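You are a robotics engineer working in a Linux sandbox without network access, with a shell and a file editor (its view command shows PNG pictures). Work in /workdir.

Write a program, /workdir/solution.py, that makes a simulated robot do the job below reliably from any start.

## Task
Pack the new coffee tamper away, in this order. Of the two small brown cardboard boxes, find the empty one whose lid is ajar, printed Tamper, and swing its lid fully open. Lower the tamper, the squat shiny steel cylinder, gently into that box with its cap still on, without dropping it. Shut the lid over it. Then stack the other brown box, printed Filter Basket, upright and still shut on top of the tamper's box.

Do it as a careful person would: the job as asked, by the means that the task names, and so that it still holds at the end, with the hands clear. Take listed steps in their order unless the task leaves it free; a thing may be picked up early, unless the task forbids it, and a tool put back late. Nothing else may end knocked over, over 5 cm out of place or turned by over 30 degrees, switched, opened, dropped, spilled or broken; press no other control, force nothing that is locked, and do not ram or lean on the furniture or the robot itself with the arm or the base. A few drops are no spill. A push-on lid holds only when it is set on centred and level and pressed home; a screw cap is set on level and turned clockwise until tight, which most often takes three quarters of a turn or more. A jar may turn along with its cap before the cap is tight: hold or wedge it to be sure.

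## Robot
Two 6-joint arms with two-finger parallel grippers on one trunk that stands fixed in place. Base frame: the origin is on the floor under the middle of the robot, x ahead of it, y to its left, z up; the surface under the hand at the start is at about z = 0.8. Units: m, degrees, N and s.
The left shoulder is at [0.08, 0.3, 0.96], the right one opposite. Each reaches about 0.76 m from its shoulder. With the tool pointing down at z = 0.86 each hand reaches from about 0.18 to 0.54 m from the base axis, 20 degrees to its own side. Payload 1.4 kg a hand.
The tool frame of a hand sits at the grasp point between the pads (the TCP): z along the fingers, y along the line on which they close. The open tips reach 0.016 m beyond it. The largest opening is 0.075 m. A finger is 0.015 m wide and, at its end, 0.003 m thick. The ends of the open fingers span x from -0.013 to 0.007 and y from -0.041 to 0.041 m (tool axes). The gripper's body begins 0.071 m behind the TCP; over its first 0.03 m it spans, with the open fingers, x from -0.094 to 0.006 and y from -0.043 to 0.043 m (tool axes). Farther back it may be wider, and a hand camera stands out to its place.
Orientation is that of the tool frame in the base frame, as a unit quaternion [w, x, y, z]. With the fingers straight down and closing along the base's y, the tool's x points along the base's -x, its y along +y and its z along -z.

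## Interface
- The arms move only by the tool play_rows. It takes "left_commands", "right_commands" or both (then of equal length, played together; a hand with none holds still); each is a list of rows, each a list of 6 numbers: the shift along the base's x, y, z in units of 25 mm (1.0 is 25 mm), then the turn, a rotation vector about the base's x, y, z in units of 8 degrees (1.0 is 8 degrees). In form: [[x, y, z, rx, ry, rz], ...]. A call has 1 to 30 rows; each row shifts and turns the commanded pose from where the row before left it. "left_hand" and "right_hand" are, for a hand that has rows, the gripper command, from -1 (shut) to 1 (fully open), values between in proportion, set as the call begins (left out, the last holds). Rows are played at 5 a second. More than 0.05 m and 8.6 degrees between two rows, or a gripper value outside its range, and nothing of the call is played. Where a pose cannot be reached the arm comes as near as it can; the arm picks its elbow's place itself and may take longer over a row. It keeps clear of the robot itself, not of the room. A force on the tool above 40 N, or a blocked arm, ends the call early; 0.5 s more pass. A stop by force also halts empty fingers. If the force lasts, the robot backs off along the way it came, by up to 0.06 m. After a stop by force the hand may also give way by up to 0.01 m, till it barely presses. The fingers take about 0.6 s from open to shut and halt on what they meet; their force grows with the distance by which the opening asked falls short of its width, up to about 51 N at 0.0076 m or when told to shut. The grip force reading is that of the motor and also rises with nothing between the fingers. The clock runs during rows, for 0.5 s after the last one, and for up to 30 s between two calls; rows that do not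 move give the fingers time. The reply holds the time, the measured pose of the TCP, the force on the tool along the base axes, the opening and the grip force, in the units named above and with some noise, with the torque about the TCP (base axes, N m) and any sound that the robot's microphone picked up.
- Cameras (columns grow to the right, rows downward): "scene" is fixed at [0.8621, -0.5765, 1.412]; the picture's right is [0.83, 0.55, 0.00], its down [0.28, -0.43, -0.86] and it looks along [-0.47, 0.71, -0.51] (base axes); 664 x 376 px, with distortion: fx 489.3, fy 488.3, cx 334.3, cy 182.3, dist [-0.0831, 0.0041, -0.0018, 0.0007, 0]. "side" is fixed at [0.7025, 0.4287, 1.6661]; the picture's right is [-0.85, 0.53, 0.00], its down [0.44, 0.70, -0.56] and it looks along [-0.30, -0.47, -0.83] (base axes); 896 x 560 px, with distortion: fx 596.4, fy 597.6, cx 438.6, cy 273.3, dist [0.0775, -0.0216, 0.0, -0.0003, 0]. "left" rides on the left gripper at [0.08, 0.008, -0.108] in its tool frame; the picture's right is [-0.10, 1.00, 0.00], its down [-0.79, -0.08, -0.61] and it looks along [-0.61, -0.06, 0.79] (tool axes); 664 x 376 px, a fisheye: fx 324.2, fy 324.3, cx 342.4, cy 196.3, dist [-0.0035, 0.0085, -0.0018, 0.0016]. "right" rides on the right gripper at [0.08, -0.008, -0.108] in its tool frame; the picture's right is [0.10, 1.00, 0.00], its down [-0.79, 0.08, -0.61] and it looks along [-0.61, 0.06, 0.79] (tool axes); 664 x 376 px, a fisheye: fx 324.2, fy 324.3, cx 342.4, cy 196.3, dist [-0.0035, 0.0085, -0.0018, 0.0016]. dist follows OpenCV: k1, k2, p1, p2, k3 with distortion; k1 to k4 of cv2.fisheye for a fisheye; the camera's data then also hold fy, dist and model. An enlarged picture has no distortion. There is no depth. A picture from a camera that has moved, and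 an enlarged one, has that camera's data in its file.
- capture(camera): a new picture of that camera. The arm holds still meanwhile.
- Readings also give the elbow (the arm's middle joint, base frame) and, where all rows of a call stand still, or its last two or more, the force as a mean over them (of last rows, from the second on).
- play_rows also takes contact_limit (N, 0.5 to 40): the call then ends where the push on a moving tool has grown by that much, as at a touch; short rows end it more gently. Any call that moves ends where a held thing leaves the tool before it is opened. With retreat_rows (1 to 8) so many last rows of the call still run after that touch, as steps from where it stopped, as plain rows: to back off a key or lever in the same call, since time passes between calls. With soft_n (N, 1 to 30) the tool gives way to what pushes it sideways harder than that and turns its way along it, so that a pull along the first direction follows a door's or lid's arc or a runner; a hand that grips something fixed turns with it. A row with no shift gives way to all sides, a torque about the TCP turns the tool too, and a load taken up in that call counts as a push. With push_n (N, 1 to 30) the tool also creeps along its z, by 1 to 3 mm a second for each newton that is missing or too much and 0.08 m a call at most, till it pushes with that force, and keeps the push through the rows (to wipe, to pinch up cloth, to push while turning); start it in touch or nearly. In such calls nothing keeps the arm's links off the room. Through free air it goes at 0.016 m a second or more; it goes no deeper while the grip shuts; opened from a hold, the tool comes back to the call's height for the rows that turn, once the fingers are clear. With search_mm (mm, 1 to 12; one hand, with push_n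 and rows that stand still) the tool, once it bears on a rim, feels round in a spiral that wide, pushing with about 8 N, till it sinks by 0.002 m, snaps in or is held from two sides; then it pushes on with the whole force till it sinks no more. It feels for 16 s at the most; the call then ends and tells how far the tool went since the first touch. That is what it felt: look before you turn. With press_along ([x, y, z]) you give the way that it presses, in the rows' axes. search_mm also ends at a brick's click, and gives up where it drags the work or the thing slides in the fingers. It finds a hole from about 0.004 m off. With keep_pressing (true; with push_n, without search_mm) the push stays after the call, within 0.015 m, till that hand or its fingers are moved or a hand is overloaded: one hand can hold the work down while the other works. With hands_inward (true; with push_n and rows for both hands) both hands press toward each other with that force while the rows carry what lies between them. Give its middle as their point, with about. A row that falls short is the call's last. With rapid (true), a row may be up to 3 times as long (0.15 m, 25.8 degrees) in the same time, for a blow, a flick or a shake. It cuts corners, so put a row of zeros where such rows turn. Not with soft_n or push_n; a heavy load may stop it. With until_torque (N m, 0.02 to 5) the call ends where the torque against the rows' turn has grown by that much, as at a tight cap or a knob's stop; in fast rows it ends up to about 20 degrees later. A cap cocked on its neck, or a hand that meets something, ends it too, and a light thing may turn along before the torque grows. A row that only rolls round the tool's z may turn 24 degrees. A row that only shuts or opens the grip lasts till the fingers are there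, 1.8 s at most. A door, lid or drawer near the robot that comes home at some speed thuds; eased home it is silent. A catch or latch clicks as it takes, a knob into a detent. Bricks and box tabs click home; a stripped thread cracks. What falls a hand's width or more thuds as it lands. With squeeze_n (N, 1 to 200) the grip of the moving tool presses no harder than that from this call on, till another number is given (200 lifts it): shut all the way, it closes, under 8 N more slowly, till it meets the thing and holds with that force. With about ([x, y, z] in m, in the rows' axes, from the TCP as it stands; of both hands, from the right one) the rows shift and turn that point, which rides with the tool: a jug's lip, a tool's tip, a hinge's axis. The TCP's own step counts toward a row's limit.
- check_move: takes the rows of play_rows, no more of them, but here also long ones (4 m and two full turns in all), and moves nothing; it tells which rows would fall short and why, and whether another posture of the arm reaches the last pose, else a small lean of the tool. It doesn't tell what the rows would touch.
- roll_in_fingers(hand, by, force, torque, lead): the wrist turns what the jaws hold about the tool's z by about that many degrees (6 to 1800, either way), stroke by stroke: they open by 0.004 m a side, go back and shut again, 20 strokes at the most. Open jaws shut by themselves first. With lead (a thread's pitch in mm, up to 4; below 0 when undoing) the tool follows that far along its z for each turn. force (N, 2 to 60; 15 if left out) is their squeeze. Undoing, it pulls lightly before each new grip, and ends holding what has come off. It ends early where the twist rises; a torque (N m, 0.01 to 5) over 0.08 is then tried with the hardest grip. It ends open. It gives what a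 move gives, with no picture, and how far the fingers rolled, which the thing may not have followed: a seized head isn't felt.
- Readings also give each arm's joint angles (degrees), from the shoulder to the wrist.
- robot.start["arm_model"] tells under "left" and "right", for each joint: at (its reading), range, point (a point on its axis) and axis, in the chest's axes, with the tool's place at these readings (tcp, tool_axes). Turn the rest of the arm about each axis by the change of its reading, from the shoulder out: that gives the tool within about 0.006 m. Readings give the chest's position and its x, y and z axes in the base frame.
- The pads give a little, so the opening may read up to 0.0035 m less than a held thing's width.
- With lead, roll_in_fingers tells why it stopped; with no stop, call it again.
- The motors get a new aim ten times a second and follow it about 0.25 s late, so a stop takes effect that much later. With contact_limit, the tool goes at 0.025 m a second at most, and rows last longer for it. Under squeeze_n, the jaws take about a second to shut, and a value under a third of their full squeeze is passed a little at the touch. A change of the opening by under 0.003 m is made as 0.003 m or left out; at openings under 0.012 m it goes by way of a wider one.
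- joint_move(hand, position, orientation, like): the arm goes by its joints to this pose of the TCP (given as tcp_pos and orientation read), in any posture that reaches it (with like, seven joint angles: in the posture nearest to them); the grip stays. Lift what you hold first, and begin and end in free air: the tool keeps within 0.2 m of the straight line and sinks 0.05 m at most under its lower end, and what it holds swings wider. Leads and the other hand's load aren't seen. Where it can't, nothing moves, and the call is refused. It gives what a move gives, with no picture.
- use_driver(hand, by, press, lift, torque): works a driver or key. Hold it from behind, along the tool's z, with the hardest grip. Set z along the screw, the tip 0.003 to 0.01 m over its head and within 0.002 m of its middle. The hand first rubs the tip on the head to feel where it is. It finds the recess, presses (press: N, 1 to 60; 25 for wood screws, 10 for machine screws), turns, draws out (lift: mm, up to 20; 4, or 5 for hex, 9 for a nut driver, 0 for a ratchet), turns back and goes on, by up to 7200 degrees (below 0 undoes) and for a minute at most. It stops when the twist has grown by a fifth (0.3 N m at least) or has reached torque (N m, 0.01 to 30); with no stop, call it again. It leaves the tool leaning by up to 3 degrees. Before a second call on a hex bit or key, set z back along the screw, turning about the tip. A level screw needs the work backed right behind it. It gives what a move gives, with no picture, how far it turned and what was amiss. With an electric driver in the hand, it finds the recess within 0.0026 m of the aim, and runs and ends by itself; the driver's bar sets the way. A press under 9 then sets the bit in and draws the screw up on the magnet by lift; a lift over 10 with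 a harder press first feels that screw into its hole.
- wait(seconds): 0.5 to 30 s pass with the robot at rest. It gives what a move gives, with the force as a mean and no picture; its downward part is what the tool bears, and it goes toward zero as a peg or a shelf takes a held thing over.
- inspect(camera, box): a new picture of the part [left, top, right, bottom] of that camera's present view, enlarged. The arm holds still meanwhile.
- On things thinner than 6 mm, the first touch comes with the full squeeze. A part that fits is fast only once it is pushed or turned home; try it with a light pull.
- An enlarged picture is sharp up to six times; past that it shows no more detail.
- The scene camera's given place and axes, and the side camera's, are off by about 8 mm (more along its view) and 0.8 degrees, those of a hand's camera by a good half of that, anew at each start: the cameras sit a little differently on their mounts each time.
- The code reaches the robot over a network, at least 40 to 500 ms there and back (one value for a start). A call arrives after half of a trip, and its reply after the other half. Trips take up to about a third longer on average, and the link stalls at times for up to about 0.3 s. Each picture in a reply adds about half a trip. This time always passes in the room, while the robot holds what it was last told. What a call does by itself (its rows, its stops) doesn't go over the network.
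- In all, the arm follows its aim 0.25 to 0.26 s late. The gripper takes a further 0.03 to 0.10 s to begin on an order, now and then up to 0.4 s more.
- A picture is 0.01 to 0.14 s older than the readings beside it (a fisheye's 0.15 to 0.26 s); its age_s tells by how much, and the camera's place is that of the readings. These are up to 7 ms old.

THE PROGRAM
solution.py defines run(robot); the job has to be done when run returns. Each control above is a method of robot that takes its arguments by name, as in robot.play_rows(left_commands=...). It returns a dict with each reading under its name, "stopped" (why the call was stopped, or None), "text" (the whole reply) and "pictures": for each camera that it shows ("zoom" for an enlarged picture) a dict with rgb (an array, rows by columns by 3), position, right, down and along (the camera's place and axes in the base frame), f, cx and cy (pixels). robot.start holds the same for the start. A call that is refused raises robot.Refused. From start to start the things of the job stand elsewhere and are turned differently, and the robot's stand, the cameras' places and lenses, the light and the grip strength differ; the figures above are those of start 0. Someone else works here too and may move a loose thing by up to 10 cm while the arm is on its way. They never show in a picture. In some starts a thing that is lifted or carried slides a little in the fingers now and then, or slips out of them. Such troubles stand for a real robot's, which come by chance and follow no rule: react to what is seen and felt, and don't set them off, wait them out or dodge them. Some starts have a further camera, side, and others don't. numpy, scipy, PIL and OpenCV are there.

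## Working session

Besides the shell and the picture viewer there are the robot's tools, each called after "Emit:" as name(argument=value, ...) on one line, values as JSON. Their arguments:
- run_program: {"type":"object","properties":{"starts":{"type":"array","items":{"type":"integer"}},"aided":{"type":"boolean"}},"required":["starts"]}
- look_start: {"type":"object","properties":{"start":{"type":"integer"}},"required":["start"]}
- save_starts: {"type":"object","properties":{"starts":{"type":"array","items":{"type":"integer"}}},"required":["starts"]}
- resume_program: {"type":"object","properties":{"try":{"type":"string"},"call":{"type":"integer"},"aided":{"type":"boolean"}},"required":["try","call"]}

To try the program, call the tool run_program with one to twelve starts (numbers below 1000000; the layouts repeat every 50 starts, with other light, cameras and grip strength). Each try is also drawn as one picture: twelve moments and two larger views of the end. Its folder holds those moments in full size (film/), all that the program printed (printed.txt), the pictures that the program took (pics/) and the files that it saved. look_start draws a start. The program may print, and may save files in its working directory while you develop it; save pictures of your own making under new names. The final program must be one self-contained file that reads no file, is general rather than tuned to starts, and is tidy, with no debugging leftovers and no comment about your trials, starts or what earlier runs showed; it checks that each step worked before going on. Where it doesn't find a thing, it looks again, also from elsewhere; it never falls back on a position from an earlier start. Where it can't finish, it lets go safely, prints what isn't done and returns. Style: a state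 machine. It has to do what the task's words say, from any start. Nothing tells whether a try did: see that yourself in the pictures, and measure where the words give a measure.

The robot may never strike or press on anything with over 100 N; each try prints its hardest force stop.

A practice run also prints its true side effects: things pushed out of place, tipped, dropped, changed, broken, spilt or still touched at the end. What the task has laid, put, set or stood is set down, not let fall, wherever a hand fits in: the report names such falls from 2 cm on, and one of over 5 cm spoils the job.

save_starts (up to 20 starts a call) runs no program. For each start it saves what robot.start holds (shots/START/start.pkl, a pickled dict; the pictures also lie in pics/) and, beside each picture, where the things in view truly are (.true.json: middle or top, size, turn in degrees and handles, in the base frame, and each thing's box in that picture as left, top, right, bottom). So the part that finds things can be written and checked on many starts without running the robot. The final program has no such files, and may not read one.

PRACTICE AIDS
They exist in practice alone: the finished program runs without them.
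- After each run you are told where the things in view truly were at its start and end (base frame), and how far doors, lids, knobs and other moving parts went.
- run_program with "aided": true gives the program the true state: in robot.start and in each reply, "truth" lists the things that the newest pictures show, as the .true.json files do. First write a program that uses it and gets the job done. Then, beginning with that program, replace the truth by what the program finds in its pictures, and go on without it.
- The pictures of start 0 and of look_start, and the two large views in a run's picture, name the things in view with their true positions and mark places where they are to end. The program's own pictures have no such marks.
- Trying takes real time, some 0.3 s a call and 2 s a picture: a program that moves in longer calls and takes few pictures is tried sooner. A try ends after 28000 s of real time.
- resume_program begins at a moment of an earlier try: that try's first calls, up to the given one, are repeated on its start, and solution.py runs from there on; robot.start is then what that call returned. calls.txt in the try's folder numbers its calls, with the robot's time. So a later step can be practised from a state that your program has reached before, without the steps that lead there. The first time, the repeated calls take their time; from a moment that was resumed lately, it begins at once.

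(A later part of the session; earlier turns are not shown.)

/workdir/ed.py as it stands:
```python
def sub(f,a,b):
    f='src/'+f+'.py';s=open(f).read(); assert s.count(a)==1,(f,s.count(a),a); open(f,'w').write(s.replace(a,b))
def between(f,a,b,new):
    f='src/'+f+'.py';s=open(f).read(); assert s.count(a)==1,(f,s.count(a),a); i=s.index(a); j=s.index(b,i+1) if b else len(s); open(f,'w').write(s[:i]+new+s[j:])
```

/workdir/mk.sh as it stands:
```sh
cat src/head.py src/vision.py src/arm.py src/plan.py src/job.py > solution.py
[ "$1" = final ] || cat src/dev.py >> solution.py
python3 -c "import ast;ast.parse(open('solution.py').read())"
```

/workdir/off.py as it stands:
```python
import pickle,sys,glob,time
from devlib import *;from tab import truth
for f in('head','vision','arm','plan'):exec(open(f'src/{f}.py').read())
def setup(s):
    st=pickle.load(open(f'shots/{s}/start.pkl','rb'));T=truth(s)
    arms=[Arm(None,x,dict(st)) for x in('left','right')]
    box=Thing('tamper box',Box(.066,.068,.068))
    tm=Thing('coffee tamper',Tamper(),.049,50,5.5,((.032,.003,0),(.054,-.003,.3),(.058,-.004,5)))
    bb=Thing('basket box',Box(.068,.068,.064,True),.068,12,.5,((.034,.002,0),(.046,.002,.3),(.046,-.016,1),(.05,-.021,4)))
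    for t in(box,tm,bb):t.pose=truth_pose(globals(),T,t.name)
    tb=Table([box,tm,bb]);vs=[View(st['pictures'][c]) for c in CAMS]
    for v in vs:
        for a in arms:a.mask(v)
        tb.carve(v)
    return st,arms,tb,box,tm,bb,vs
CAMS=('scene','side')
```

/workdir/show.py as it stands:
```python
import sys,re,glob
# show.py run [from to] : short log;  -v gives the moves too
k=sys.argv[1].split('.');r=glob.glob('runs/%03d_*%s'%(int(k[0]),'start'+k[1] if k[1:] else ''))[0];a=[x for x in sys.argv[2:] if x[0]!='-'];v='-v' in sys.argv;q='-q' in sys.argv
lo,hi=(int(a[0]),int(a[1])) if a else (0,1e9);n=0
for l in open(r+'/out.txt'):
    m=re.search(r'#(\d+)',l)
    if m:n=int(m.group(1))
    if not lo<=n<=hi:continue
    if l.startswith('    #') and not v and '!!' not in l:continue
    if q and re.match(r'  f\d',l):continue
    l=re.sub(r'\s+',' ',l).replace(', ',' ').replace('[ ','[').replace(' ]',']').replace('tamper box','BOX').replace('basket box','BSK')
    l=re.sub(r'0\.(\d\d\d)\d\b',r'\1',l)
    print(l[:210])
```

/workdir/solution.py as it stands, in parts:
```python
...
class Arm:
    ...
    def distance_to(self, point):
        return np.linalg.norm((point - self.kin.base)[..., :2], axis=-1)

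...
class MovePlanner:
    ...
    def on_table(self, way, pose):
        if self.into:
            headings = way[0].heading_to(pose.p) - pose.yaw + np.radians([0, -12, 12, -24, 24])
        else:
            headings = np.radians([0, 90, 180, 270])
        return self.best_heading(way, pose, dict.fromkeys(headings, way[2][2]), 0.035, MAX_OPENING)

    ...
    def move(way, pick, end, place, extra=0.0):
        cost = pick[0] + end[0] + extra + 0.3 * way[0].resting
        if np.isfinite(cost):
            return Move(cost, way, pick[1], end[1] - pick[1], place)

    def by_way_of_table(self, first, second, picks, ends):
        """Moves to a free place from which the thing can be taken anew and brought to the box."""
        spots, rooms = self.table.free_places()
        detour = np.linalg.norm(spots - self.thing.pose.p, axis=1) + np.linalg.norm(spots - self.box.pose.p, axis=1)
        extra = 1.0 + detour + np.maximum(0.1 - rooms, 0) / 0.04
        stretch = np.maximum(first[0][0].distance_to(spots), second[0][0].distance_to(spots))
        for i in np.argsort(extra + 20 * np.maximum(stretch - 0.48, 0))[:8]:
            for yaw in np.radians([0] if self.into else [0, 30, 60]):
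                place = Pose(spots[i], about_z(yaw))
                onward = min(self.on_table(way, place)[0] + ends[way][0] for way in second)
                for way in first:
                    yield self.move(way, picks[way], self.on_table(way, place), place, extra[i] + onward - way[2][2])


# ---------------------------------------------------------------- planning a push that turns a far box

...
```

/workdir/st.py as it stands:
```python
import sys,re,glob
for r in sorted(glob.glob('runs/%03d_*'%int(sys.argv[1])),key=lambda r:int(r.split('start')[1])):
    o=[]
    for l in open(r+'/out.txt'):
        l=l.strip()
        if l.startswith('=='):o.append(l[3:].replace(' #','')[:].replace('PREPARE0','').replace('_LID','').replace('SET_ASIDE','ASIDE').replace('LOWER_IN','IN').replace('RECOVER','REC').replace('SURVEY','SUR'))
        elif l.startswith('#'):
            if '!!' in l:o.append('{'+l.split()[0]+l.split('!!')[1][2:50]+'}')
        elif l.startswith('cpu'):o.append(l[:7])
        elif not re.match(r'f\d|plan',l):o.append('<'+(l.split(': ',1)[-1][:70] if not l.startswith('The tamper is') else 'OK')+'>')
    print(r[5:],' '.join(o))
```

```bash
cd /workdir && cp v/final_b.py solution.py; python3 st.py 39 | cut -c1-300; grep -h "spots\|plan (" runs/039*/out.txt | head -8 | cut -c1-230; python3 show.py 39.433 60 66 -v | cut -c1-200; ls runs/039*/table*
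```

```text
039_start433  SUR6 OPEN12 PICK32 <4.5, (0.35, 0.12): 4.4, (0.35, 0.04): 6.4, (0.39, 0.12): 4.2, (0.31, -> ASIDE48 PICK59 <2.4, (0.47, -0.2): 2.6, (0.43, -0.2): 2.6, (0.39, -0.2): 2.7, (0.43, -> <2.3, (0.47, -0.2): 2.4, (0.43, -0.2): 2.4, (0.39, -0.2): 2.4, (0.43, -> IN78 SHUT114 PICK140 <1.8, (0.43,
  plan ('right', 'tilt 38', 'over -8', 0.075)
  spots {(0.35, 0.08): 4.5, (0.35, 0.12): 4.4, (0.35, 0.04): 6.4, (0.39, 0.12): 4.2, (0.31, -0.08): 5.0, (0.35, -0.12): 4.6, (0.39, 0.08): 4.9, (0.35, 0.16): 4.8}
  plan ('left', 61, (0.054, -0.003, 0.3), -25, 'cost 4.2', [0.39, 0.12, 0.8], 'turn', 20)
  spots {(0.39, -0.16): 2.4, (0.47, -0.2): 2.6, (0.43, -0.2): 2.6, (0.39, -0.2): 2.7, (0.43, -0.24): 2.7, (0.39, -0.24): 2.7, (0.43, -0.28): 2.8, (0.39, -0.28): 2.8}
  plan ('right', 24, (0.054, -0.003, 0.3), 31, 'cost 1.4', None, 'turn', 14)
  spots {(0.39, -0.16): 2.3, (0.47, -0.2): 2.4, (0.43, -0.2): 2.4, (0.39, -0.2): 2.4, (0.43, -0.24): 2.5, (0.39, -0.24): 2.5, (0.43, -0.28): 2.5, (0.39, -0.28): 2.6}
  plan ('right', 24, (0.054, -0.003, 0.3), 32, 'cost 1.6', None, 'turn', 13)
  plan ('right', 'tilt 30', 'over -17', 0.075)
 #60 t112 l n22 [232 419 986] lag [1. -0.8 3.3] F [1.2 -2.2 -1.8] op 0.075 0.0 | B- L150.0 - 
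 #61 t118 r n24 [0.368 089 963] lag [-0.9 -0.1 2.1] F [-6.9 -9.0 -3.6] op 0.075 0.1 | B- L150.0 - 
 f23 #62 fit tamper [392.8 140.6 805.6] yaw 20.4 tilt [0. -1.6] lid 0.0 m0.69 s0.69 l0.50 v1.00 
 spots {(0.39 -0.16): 2.3 (0.47 -0.2): 2.4 (0.43 -0.2): 2.4 (0.39 -0.2): 2.4 (0.43 -0.24): 2.5 (0.39 -0.24): 2.5 (0.43 -0.28): 2.5 (0.39 -0.28): 2.6} 
 plan ('right' 24 (0.054 -0.003 0.3) 32 'cost 1.6' None 'turn' 13) 
 #63 t120 r n4 [366 0.102 965] lag [0.2 0.2 -0.6] F [-3.5 -6.2 -2.6] op 0.075 0.1 | B- L150.0 - 
 f24 #64 fit tamper [392.5 140.7 806.1] yaw 20.4 tilt [0.1 -2.4] lid 0.0 m0.70 s0.70 l0.50 v1.00 
 #65 t124 r n14 [388 127 895] lag [-0.1 1.3 -1.9] F [-2.0 -1.4 1.2] op 0.075 0.1 | B- L150.0 - 
 f25 #66 fit tamper [392.6 137.6 806.2] yaw 20.3 tilt [-0.3 -1.7] lid -0.0 m0.75 s0.75 l0.50 v1.00 
runs/039_start433/table_032.pkl
runs/039_start433/table_059.pkl
runs/039_start433/table_062.pkl
runs/039_start433/table_140.pkl
```

```bash
cd /workdir && python3 - <<'E'
from ed import *
sub('plan','''                for way in first:
                    yield self.move(way, picks[way], self.on_table(way, place), place, extra[i] + onward - way[2][2])
''','''                for way in first:
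                    sag = 40 * max(way[0].distance_to(place.p) - 0.55, 0)
                    cost = extra[i] + sag + onward - way[2][2]
                    yield self.move(way, picks[way], self.on_table(way, place), place, cost)
''')
E
sh mk.sh final && cp solution.py v/final_c.py; cat t_plan.py | head -30 | cut -c1-200; head -3 v/plan_new.txt | cut -c1-200
```

```text
exec(open('off.py').read())
def dm(m,th):
    if not m:return 'NONE'
    g=m.entry(0);R=g[1];tilt=np.degrees(np.arcsin(-R[2,0]));tip=g[0]+R@TIP
    return '%s%3.0f h%2.0f c%4.1f%s'%(m.arm.side[0],tilt,tip[2]*1000,m.cost,' @%d'%(np.degrees(m.heading+m.turn)%360).round() if not m.place else ' >(%.2f,%.2f)'%tuple(m.place.p[:2]))
def ds(k):
    if not k:return 'NONE'
    return '%s t%2.0f o%3.0f %s'%(k.arm.side[0],np.degrees(np.arccos(-k.R[2,2])),np.degrees(k.overhang),'open' if k.opening else 'shut')
for s in range(int(sys.argv[1]),int(sys.argv[2])):
    st,arms,tb,box,tm,bb,vs=setup(s);t0=time.time();out=[]
    out.append(ds(plan_stroke(tb,arms,box,True)));box.pose.lid=np.radians(150)
    def mv(th):
        r=[]
        for i in range(3):
            m=MovePlanner(tb,arms,th,box).plan();r.append(dm(m,th))
            if not m or not m.place:break
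            th.pose=Pose(m.place.p,m.place.R@about_z(m.turn))
        return ', '.join(r)
    out.append(mv(tm));tm.pose=None
    out.append(ds(plan_stroke(tb,arms,box,False)));box.pose.lid=0
    out.append(mv(bb))
    print(s,' | '.join(out),'%.0fs'%(time.time()-t0),flush=True)
0 l t30 o-14 open | l 52 h37 c 2.8 >(0.31,0.04), r 18 h56 c 0.5 @225 | l t30 o -7 open | l 52 h39 c 0.3 @90 4s
1 r t38 o-12 shut | r 61 h60 c 4.2 >(0.51,-0.12), r 30 h57 c 2.4 @225 | r t52 o  1 open | l 61 h52 c 4.0 >(0.47,-0.04), r 49 h39 c 0.2 @180 4s
2 l t54 o -3 open | l 67 h60 c12.5 >(0.51,0.16), l 40 h58 c 5.0 @315 | l t38 o-11 shut | l 55 h39 c 0.6 @0 3s
```

```bash
cd /workdir && (python3 t_plan.py 0 25 > v/p1.txt & python3 t_plan.py 25 50 > v/p2.txt; wait); cat v/p1.txt v/p2.txt | sed 's/ [0-9]*s$//' > v/plan_c.txt; sed 's/ [0-9]*s$//' v/plan_new.txt | head -50 | diff - v/plan_c.txt | grep '^[<>]' | cut -c1-170 | head -24; grep -c NONE v/plan_c.txt v/plan_new.txt
```

```text
< 6 l t30 o-10 shut | l 63 h60 c 2.8 >(0.51,-0.12), r 18 h56 c 0.4 @315 | r t14 o -7 open | l 46 h39 c 0.1 @180
> 6 l t30 o-10 shut | l 63 h60 c 3.5 >(0.47,-0.08), r 18 h56 c 0.4 @315 | r t14 o -7 open | l 46 h39 c 0.1 @180
< 9 r t22 o -9 open | l 61 h60 c 4.3 >(0.47,-0.08), r 18 h56 c 0.5 @315 | r t22 o -8 open | l 52 h39 c 2.1 >(0.51,-0.04), r 43 h39 c 0.0 @270
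> 9 r t22 o -9 open | l 61 h60 c 4.7 >(0.47,-0.08), r 18 h56 c 0.5 @315 | r t22 o -8 open | l 52 h39 c 2.5 >(0.47,-0.08), r 40 h38 c 0.0 @270
< 14 r t22 o-11 open | l 63 h60 c 2.4 >(0.47,-0.08), r 18 h56 c 0.5 @225 | r t22 o -6 open | l 52 h39 c 0.1 @180
> 14 r t22 o-11 open | l 63 h60 c 2.4 >(0.43,-0.08), r 18 h56 c 0.5 @225 | r t22 o -6 open | l 52 h39 c 0.1 @180
< 26 r t31 o -9 open | l 49 h59 c 4.0 >(0.43,-0.20), r 24 h57 c 1.1 @315 | r t30 o-11 open | l 61 h52 c 1.9 @270
> 26 r t31 o -9 open | l 49 h59 c 6.9 >(0.43,-0.20), r 24 h57 c 1.1 @315 | r t30 o-11 open | l 61 h52 c 1.9 @270
< 37 r t38 o -7 open | l 52 h37 c 6.9 >(0.39,-0.16), r 40 h58 c 5.2 @315 | r t38 o-11 open | r 52 h39 c 0.1 @270
> 37 r t38 o -7 open | l 52 h37 c 7.3 >(0.47,-0.04), r 40 h58 c 5.2 @315 | r t38 o-11 open | r 52 h39 c 0.1 @270
< 48 l t38 o-14 open | l 67 h60 c 9.7 >(0.55,0.00), r 30 h57 c 2.5 @315 | r t22 o-18 open | l 52 h39 c 0.0 @270
> 48 l t38 o-14 open | l 67 h60 c10.7 >(0.55,0.00), r 30 h57 c 2.5 @315 | r t22 o-18 open | l 52 h39 c 0.0 @270
v/plan_c.txt:2
v/plan_new.txt:2
```

```bash
cd /workdir; cmp solution.py v/final_c.py && echo same; wc solution.py; ls
```

```text
same
  2028  12337 100159 solution.py
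blk.py
blk2.py
col.py
col2.py
det.py
devlib.py
e1.py
e10.py
e11.py
e12.py
e2.py
e3.py
e4.py
e5.py
e6.py
e7.py
e8.py
e9.py
ed.py
fitlib.py
fric.py
fric2.py
fric3.py
mk.sh
mont.py
off.py
old
p1.py
p2.py
p3.py
p4.py
p5.py
pics
runs
sag.py
shots
show.py
solution.py
src
st.py
start0
t_ajar.py
t_ajar2.py
t_b.py
t_brush.py
t_cal.py
t_card.py
t_cl.py
t_clut.py
t_cmd.py
t_con.py
t_d.py
t_desc.py
t_dist.py
t_end.py
t_f.py
t_false.py
t_far.py
t_far2.py
t_first.py
t_first2.py
t_h2.py
t_h3.py
t_h4.py
t_h5.py
t_h6.py
t_h7.py
t_hinge.py
t_j.py
t_lean.py
t_like.py
t_obj.py
t_off.py
t_open.py
t_piv.py
t_plan.py
t_r.py
t_rand.py
t_raw.py
t_rel.py
t_rel2.py
t_rel3.py
t_rel4.py
t_rel5.py
t_rim.py
t_ring.py
t_s2.py
t_shut.py
t_sl.py
t_sp.py
t_srch.py
t_st.py
t_st2.py
t_st3.py
t_stall.py
t_tilt.py
t_touch.py
t_vis.py
t_wide.py
t_wide2.py
t_wide3.py
t_x.py
tab.py
v
```

```bash
cd /workdir; sed -n 1,400p solution.py
```

```text
"""Packs a coffee tamper into its box, shuts the box, and stacks the filter basket's box on top.

The things are found by fitting models of their edges to the pictures: first those of the fixed cameras, then, close
by, those of the camera on the hand that works on them, so that the arm's own errors drop out. A finger swings the lid
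round its hinge. What can't be brought to the box in one grasp is first stood on a free place nearer by. Job is the
state machine; a step that fails its check leads back to a new survey of the table.
"""
import copy
import itertools
import math
from contextlib import suppress
from enum import Enum, auto
from functools import cached_property, lru_cache, partial

import cv2
import numpy as np
from scipy.spatial.transform import Rotation as Rot

TABLE_Z = 0.80
UP = np.array([0.0, 0.0, 1.0])
CELL = 0.005
GRID = np.stack(np.meshgrid(np.arange(0.15, 0.95, CELL), np.arange(-0.6, 0.6, CELL), TABLE_Z, indexing="ij"),
                -1)[:, :, 0]      # points all over the table top
WORK_AREA = (abs(GRID[..., 0] - 0.56) < 0.32) & (abs(GRID[..., 1]) < 0.46)


def unit(v):
    v = np.asarray(v, float)
    return v / np.linalg.norm(v, axis=-1, keepdims=True)


def rotvec(v):
    return cv2.Rodrigues(np.asarray(v, float))[0]


def about_z(angle):
    return rotvec(angle * UP)


def wrap(angle, period=2 * np.pi):
    return (angle + period / 2) % period - period / 2


def turn_between(R0, R1):
    return Rot.from_matrix(R1 @ R0.T).as_rotvec()


def block_points(low, high, count=3):
    return np.stack(np.meshgrid(*np.linspace(low, high, count).T), -1).reshape(-1, 3)


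def disc(radius):
    return cv2.getStructuringElement(cv2.MORPH_ELLIPSE, (2 * radius + 1, 2 * radius + 1))

# ---------------------------------------------------------------- pictures

BINS = 12
STEP, DARKER, RIDGE = range(3)      # kinds of edge: any step, one to darker along the normal, a light line
LID_FLUSH, LID_SHUT, LID_RAISED, LID_AJAR, LID_OPEN, LID_STOP = np.radians([3.5, 8, 28, 45, 144, 150])


class View:
    """A picture with its camera model and a mask of what the robot hides in it."""

    def __init__(self, pic, mount=None, hand=None):
        self.rgb, self.hand = pic["rgb"], hand
        self.h, self.w = self.rgb.shape[:2]
        self.R = Rot.from_matrix(np.array([pic["right"], pic["down"], pic["along"]]).T).as_matrix()
        self.p = np.array(pic["position"], float)
        if mount is not None:
            self.p = self.p + self.R @ mount[:3]
            self.R = self.R @ rotvec(mount[3:])
        self.f = np.array([pic["f"], pic.get("fy", pic["f"])])
        self.c = np.array([pic["cx"], pic["cy"]])
        self.fisheye = pic.get("model") == "fisheye"
        self.k = np.r_[pic.get("dist", []), np.zeros(5)][:5]
        self.blocked = np.zeros((self.h, self.w), np.uint8)

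    def pixels(self, P):
        C = (P - self.p) @ self.R
        k = self.k
        if self.fisheye:
            r = np.hypot(C[..., 0], C[..., 1]) + 1e-12
            t = np.arctan2(r, C[..., 2])
            t2 = t * t
            s = t * (1 + t2 * (k[0] + t2 * (k[1] + t2 * (k[2] + t2 * k[3])))) / r
            xy = C[..., :2] * s[..., None]
        else:
            z = np.maximum(C[..., 2], 1e-3)
            x, y = C[..., 0] / z, C[..., 1] / z
            r2 = np.minimum(x * x + y * y, 1.5)
            s = 1 + r2 * (k[0] + r2 * (k[1] + r2 * k[4]))
            xy = np.stack([x * s + 2 * k[2] * x * y + k[3] * (r2 + 2 * x * x),
                           y * s + k[2] * (r2 + 2 * y * y) + 2 * k[3] * x * y], -1)
        return xy * self.f + self.c

    def scale(self, point):
        """Pixels per metre at this point."""
        d = point - self.p
        return self.f[0] / (np.linalg.norm(d) if self.fisheye else max(d @ self.R[:, 2], 0.02))

    def normals(self, P, T):
        uv = self.pixels(P)
        t = self.pixels(P + 1e-4 * T) - uv
        t /= np.linalg.norm(t, axis=-1, keepdims=True) + 1e-12
        return uv, np.stack([-t[..., 1], t[..., 0]], -1)

    def block(self, points, margin=3):
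        """Marks the hull of these points as hidden."""
        if ((points - self.p) @ self.R[:, 2]).min() > 0.01:
            hull = cv2.convexHull(np.clip(self.pixels(points), -4000, 4000).round().astype(np.int32))
            cv2.fillConvexPoly(self.blocked, hull, 1)
            cv2.polylines(self.blocked, [hull], True, 1, 2 * margin + 1)

    def without(self, screens, margin=3):
        """A copy in which the hull of each set of points is hidden too."""
        view = copy.copy(self)
        view.blocked = self.blocked.copy()
        for points in screens:
            view.block(points, margin)
        return view

    def shows(self, uv):
        u, v = uv[..., 0], uv[..., 1]
        inside = (u > 3) & (u < self.w - 4) & (v > 3) & (v < self.h - 4)
        free = self.blocked[np.clip(v, 0, self.h - 1).astype(int), np.clip(u, 0, self.w - 1).astype(int)] == 0
        return inside & free

    def sample(self, image, P):
        """The image's values at these points, and which of the points are in sight."""
        uv = self.pixels(P)
        u, v = (np.clip(uv[..., i], 0, size - 1).round().astype(int) for i, size in enumerate((self.w, self.h)))
        return image[v, u], self.shows(uv)

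    @cached_property
    def features(self):
        return features(self.rgb, 0.9)

    @cached_property
    def hues(self):
        """Green and blue against red, measured from the table top's own hue."""
        im = cv2.GaussianBlur(self.rgb.astype(np.float32), (0, 0), 1.3) + 3
        hue = im[..., 1:] / im[..., :1]
        found, shown = self.sample(hue, GRID[WORK_AREA])
        found = found[shown] if shown.sum() > 50 else hue.reshape(-1, 2)
        wood = np.median(found[found[:, 0] <= np.median(found[:, 0])], 0)
        return ((hue / wood - 1) * (0.5, 0.22)).transpose(2, 0, 1)

    @cached_property
    def bare(self):
        green, blue = self.hues
        return (abs(green - 0.43 * blue) < 0.05) & (blue < 0.19)

    @cached_property
    def cardboard(self):
        green, blue = self.hues
        return (green - 0.43 * blue > 0.045) & (green - 0.7 * blue > 0.03) & (blue < 0.38)


def features(rgb, blur):
    """Lightness and two hues, as logarithms so that shade hardly changes their steps."""
    im = cv2.GaussianBlur(rgb.astype(np.float32), (0, 0), blur)
    r, g, b = im[..., 0], im[..., 1], im[..., 2]
    return np.dstack([np.log(0.4 * r + 0.5 * g + 0.1 * b + 14),
                      2.2 * np.log((g + 10) / (r + 18)),
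                      0.8 * np.log((b + 25) / (g + 25))])


def lookup(image, uv):
    uv = uv.astype(np.float32)
    flat = uv.reshape(-1, uv.shape[-2], 2)
    out = cv2.remap(image, flat[..., 0], flat[..., 1], cv2.INTER_LINEAR, borderMode=cv2.BORDER_REPLICATE)
    return out.reshape(uv.shape[:-1] + image.shape[2:])


def find_edges(feat, uv, n, reach, kind):
    """Offset along each normal to the likeliest edge of its kind, and that edge's strength."""
    s = np.arange(-reach - 2.5, reach + 2.51, 0.5)
    t = np.stack([-n[:, 1], n[:, 0]], 1)
    line = uv[:, None] + s[None, :, None] * n[:, None]
    profile = sum(lookup(feat, line + k * t[:, None]) for k in (-3, -1.5, 0, 1.5, 3)) / 5
    step = (profile[:, 6:-2] - profile[:, 2:-6]) / 2
    light = profile[..., 0]
    ridge = np.maximum(light[:, 4:-4] - (light[:, :-8] + light[:, 8:]) / 2, 0) * 0.7
    g = np.linalg.norm(step, axis=2)
    g = np.where((kind == RIDGE)[:, None], ridge, g)
    g = np.where((kind == DARKER)[:, None] & (step[..., 0] > 0), 0, g)
    s = s[5:-5]
    a, b, c = g[:, :-2], g[:, 1:-1], g[:, 2:]
    merit = np.where((b >= a) & (b > c), np.sqrt(b) * np.exp(-0.7 * (s / reach) ** 2), 0)
    i, j = np.arange(len(uv)), merit.argmax(1)
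    a, b, c, found = a[i, j], b[i, j], c[i, j], merit[i, j] > 0
    offset = s[j] + 0.25 * (a - c) / np.minimum(a - 2 * b + c, -1e-9)
    return np.where(found, offset, 0), np.where(found, b, 0)


class EdgeMaps:
    """How near an edge of each direction is, around a point of a view and at several widths."""

    def __init__(self, view, point, radius, pixel=0.001):
        scale = view.scale(point)
        self.zoom = min(1.0, 1 / (pixel * scale))
        self.per_metre = scale * self.zoom
        centre = view.pixels(point)
        size = np.array([view.w, view.h])
        self.corner = np.clip(centre - radius * scale, 0, size - 16).astype(int)
        end = np.clip(centre + radius * scale, self.corner + 16, size).astype(int)
        crop = np.s_[self.corner[1]:end[1], self.corner[0]:end[0]]
        rgb = cv2.resize(view.rgb[crop], None, fx=self.zoom, fy=self.zoom, interpolation=cv2.INTER_AREA)
        free = cv2.resize(1 - view.blocked[crop], rgb.shape[1::-1], interpolation=cv2.INTER_NEAREST)
        feat = features(rgb, 0.7)
        gx, gy = cv2.Sobel(feat, -1, 1, 0) / 8, cv2.Sobel(feat, -1, 0, 1) / 8
        x, y = np.meshgrid(np.arange(-5, 6), np.arange(-5, 6))
        self.sharp = []
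        for angle in np.arange(BINS) * np.pi / BINS:
            c, s = np.cos(angle), np.sin(angle)
            along = np.exp(-(x * c + y * s) ** 2 / 0.7 - (y * c - x * s) ** 2 / 14).astype(np.float32)
            slope = cv2.filter2D(gx * np.float32(c) + gy * np.float32(s), -1, along / along.sum())
            across = np.linalg.norm(slope, axis=2)
            other = np.linalg.norm(gy * np.float32(c) - gx * np.float32(s), axis=2)
            e = np.maximum(across - 0.6 * cv2.GaussianBlur(other, (0, 0), 1.5) - 0.004, 0)
            self.sharp.append(e / (e + 0.03) * free)
        self.free, self.levels = free, {}

    def level(self, width):
        if width not in self.levels:
            maps = [cv2.GaussianBlur(cv2.dilate(m, disc(width)), (0, 0), 0.5 + 0.6 * width) for m in self.sharp]
            maps = [m - 0.6 * cv2.blur(m, (8 * width + 13,) * 2) for m in maps]
            neutral = 0.12
            self.levels[width] = np.pad(np.where(self.free > 0, maps, neutral), ((0, 0), (1, 1), (1, 1)),
                                        constant_values=neutral).astype(np.float32)
        return self.levels[width]

    def score(self, uv, n, width):
        maps = self.level(width)
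        bins = np.round(np.arctan2(n[..., 1], n[..., 0]) / np.pi * BINS).astype(int) % BINS
        at = (uv - self.corner + 0.5) * self.zoom + 1
        u = np.clip(at[..., 0], 0, maps.shape[2] - 1).astype(int)
        v = np.clip(at[..., 1], 0, maps.shape[1] - 1).astype(int)
        return maps[bins, v, u].mean(-1)


# ---------------------------------------------------------------- models of the things

def segment(a, b, kind=STEP, trim=0.003, step=0.004):
    """Points along a straight edge, with their direction and kind."""
    length = np.linalg.norm(b - a)
    trim = min(trim, length / 4)
    s = np.linspace(trim, length - trim, max(2, round(length / step - 1e-6)))
    return a + s[:, None] * (b - a) / length, np.tile((b - a) / length, (len(s), 1)), np.full(len(s), kind)


def behind_panels(P, eye, panels):
    """Which of the points a rectangle (corner, side, side) hides from the eye."""
    hidden = np.zeros(len(P), bool)
    ray = unit(eye - P)
    for o, u, v, n in panels:
        gap, slope = (o - P) @ n, ray @ n
        along = gap / np.where(abs(slope) < 1e-6, 1e-6, slope)
        Q = P + along[:, None] * ray - o
        a, b = Q @ u / (u @ u), Q @ v / (v @ v)
        hidden |= (along > 0) & (abs(gap) > 0.0016) & (abs(a - 0.5) < 0.51) & (abs(b - 0.5) < 0.51)
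    return hidden


def from_block(*beyond):
    """Signed distance from a block, given how far the points lie beyond its faces along each axis."""
    beyond = np.array(beyond)
    return np.linalg.norm(np.maximum(beyond, 0), axis=0) + np.minimum(beyond.max(0), 0)


def peaks(score, least, count):
    """Places on the table where a score over GRID is highest, best first."""
    score = np.where(WORK_AREA, score, -1).astype(np.float32)
    top = (score >= cv2.dilate(score, disc(9))) & (score > least)
    places = []
    for place in GRID[top][np.argsort(-score[top])]:
        if all(np.linalg.norm(place - other) > 0.045 for other in places):
            places.append(place)
    return places[:count]


class Box:
    """A carton with a hinged lid. Origin under its middle; x away from the hinge, y along it."""

    WALL, FLAP = 0.0015, 0.014
    trust = 0.55        # the least merit of a fit that is believed where the thing was expected

    def __init__(self, depth, width, height, shut=False):
        self.a, self.b, self.height, self.shut = depth / 2, width / 2, height, shut
        self.hinge = np.array([-self.a + 0.0005, 0, height + 0.001])
        self.lid_length = depth - 0.002
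        self.yaws = np.radians(np.arange(0, 90 if shut else 360, 22.5))

    def seat(self, inside):
        """Where a thing stands in this box or on it."""
        return (0.002 if inside else self.height + 0.002) * UP

    def lid_edges(self, lid):
        """The middles of the lid's fold and of its flap's free edge."""
        fold = self.hinge + self.lid_length * np.array([np.cos(lid), 0, np.sin(lid)])
        return fold, fold + self.FLAP * np.array([np.sin(lid), 0, -np.cos(lid)])

    def panels(self, lid):
        """The four walls, the lid and its flap, each as corner, side, side and outward normal."""
        a, b = self.a, self.b
        foot = np.array([[a, -b, 0], [a, b, 0], [-a, b, 0], [-a, -b, 0]])
        normals = np.array([[1.0, 0, 0], [0, 1, 0], [-1, 0, 0], [0, -1, 0]])
        top = (self.height + self.WALL * self.shut) * UP
        fold, edge = self.lid_edges(lid)
        side, slim = np.array([0, b, 0]), np.array([0, b - 0.002, 0])
        return [(foot[i], foot[(i + 1) % 4] - foot[i], top, normals[i]) for i in range(4)] + [
            (self.hinge - side, 2 * side, fold - self.hinge, unit(fold - edge)),
            (fold - slim, 2 * slim, edge - fold, unit(fold - self.hinge))]

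    def outline(self, eye, lid):
        """Points on the edges, their directions and kinds, and which of them the eye sees.
        Under a wide open lid the rim is lit, and its inner edge is the plainest."""
        panels, lines, wide = self.panels(lid), [], lid > np.pi / 2
        facing = [unit(eye - corner) @ normal > 0.03 for corner, _, _, normal in panels[:4]]
        for i, (p, along, top, normal) in enumerate(panels[:4]):
            inner = wide or facing[i] and i != 2 and not self.shut
            rim = p + top + inner * (0.0005 * (i == 2) * (UP - normal) - self.WALL * normal)
            lines.append((rim + along, rim, DARKER if wide else STEP))
            if facing[i]:
                lines.append((p, p + along, STEP))
            if facing[i] or facing[i - 1]:
                lines.append((p, p + top, STEP))
        if not self.shut:
            (p, across, out, normal), (q, slim, flap, _) = panels[4:]
            p, q = (p, q) + wide * 0.001 * (1.2 * normal - unit(out))
            lines += [(a, b, STEP) for a, b in (
                (p, p + out), (p + across, p + across + out), (p + out, p + across + out),
                (q + flap + 0.05 * slim, q + flap + 0.95 * slim),
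                (q, q + 0.8 * flap), (q + slim, q + slim + 0.8 * flap))]
        P, T, kind = map(np.concatenate, zip(*itertools.starmap(segment, lines)))
        return P, T, kind, ~behind_panels(P, eye, panels[:4] if self.shut else panels)

    def likeness(self, view, pose):
        """The share of its outside that has the colour of cardboard, less that of its surroundings."""
        eye, panels = pose.local(view.p), self.panels(pose.lid)
        steps = block_points([0.1, 0.1, 0], [0.9, 0.9, 0], 5)[::5]
        P = np.vstack([corner + steps @ np.array([u, v, normal]) for i, (corner, u, v, normal) in enumerate(panels[:5])
                       if unit(eye - corner) @ normal > 0.1 or i == 4])
        inside, shown = view.sample(view.cardboard, pose.at(P[~behind_panels(P, eye, panels)]))
        angles = np.linspace(0, 2 * np.pi, 32, endpoint=False)
        ring = np.stack([np.cos(angles), np.sin(angles), 0 * angles], 1) * 0.06 + 0.035 * UP
        around, free = view.sample(view.cardboard, pose.at(ring[~behind_panels(ring, eye, panels)]))
        return inside[shown].sum() / max(shown.sum(), 8) - 0.3 * around[free].sum() / max(free.sum(), 4)

    def distance(self, P, lid):
        x, y, z = P.T
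        body = from_block(abs(x) - self.a, abs(y) - self.b, z - self.height - self.WALL)
        if self.shut:
            return body
        walls = np.maximum(body, -from_block(abs(x) - self.a + self.WALL, abs(y) - self.b + self.WALL, self.WALL - z))
        out = (P - self.hinge) @ [np.cos(lid), 0, np.sin(lid)]
        under = (P - self.hinge) @ [np.sin(lid), 0, -np.cos(lid)]
        return np.minimum.reduce([
            walls, from_block(abs(out - self.lid_length / 2) - self.lid_length / 2, abs(y) - self.b, abs(under)),
            from_block(abs(out - self.lid_length), abs(y) - self.b, abs(under - self.FLAP / 2) - self.FLAP / 2)])

    def hull(self, lid=0.0):
        edges = [edge + [0, y, 0] for edge in self.lid_edges(lid) for y in (-self.b, self.b)]
        return np.vstack([block_points([-self.a, -self.b, 0], [self.a, self.b, self.height])] + edges)

    def screens(self, lid):
        """Convex parts that hide what lies behind them."""
        if self.shut:
            return [self.hull()]
        return [np.array([corner, corner + u, corner + u + v, corner + v]) for corner, u, v, _ in self.panels(lid)]

    @staticmethod
    def candidates(view):
        """Places where a box-sized patch of cardboard shows."""
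        card, shown = (m.astype(np.float32) for m in view.sample(view.cardboard, GRID + 0.05 * UP))
        inner = disc(6).astype(np.float32)
        ring = (disc(17) - np.pad(disc(13), 4)).astype(np.float32)
        share = [cv2.filter2D(card * shown, -1, k) / np.maximum(cv2.filter2D(shown, -1, k), 0.6 * k.sum())
                 for k in (inner, ring)]
        return peaks(cv2.GaussianBlur(share[0] - share[1], (0, 0), 2), 0.3, 5)


class Tamper:
    """The tamper standing on its cap, narrow end up. Origin under its middle; its methods match those of Box."""

    height, radius, neck, shoulder = 0.065, 0.029, 0.0245, 0.050
    yaws = [0.0]
    trust = 0.48
    RINGS = ((0.0245, 0.065, STEP), (0.0248, 0.051, DARKER), (0.0288, 0.024, RIDGE), (0.0283, 0.0005, STEP))

    def outline(self, eye, lid):
        heading, distance = np.arctan2(eye[1], eye[0]), max(np.hypot(eye[0], eye[1]), 0.03)
        parts = []
        for radius, z, kind in self.RINGS:
            whole = z == self.height and eye[2] > z + 0.01
            span = np.pi * 47 / 48 if whole else 0.92 * np.arccos(radius / distance)
            t = heading + np.linspace(-span, span, 48 if whole else 20)
            P = np.stack([radius * np.cos(t), radius * np.sin(t), np.full(len(t), z)], 1)
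            kind = STEP if kind == DARKER and eye[2] < z + 0.25 * distance else kind
```

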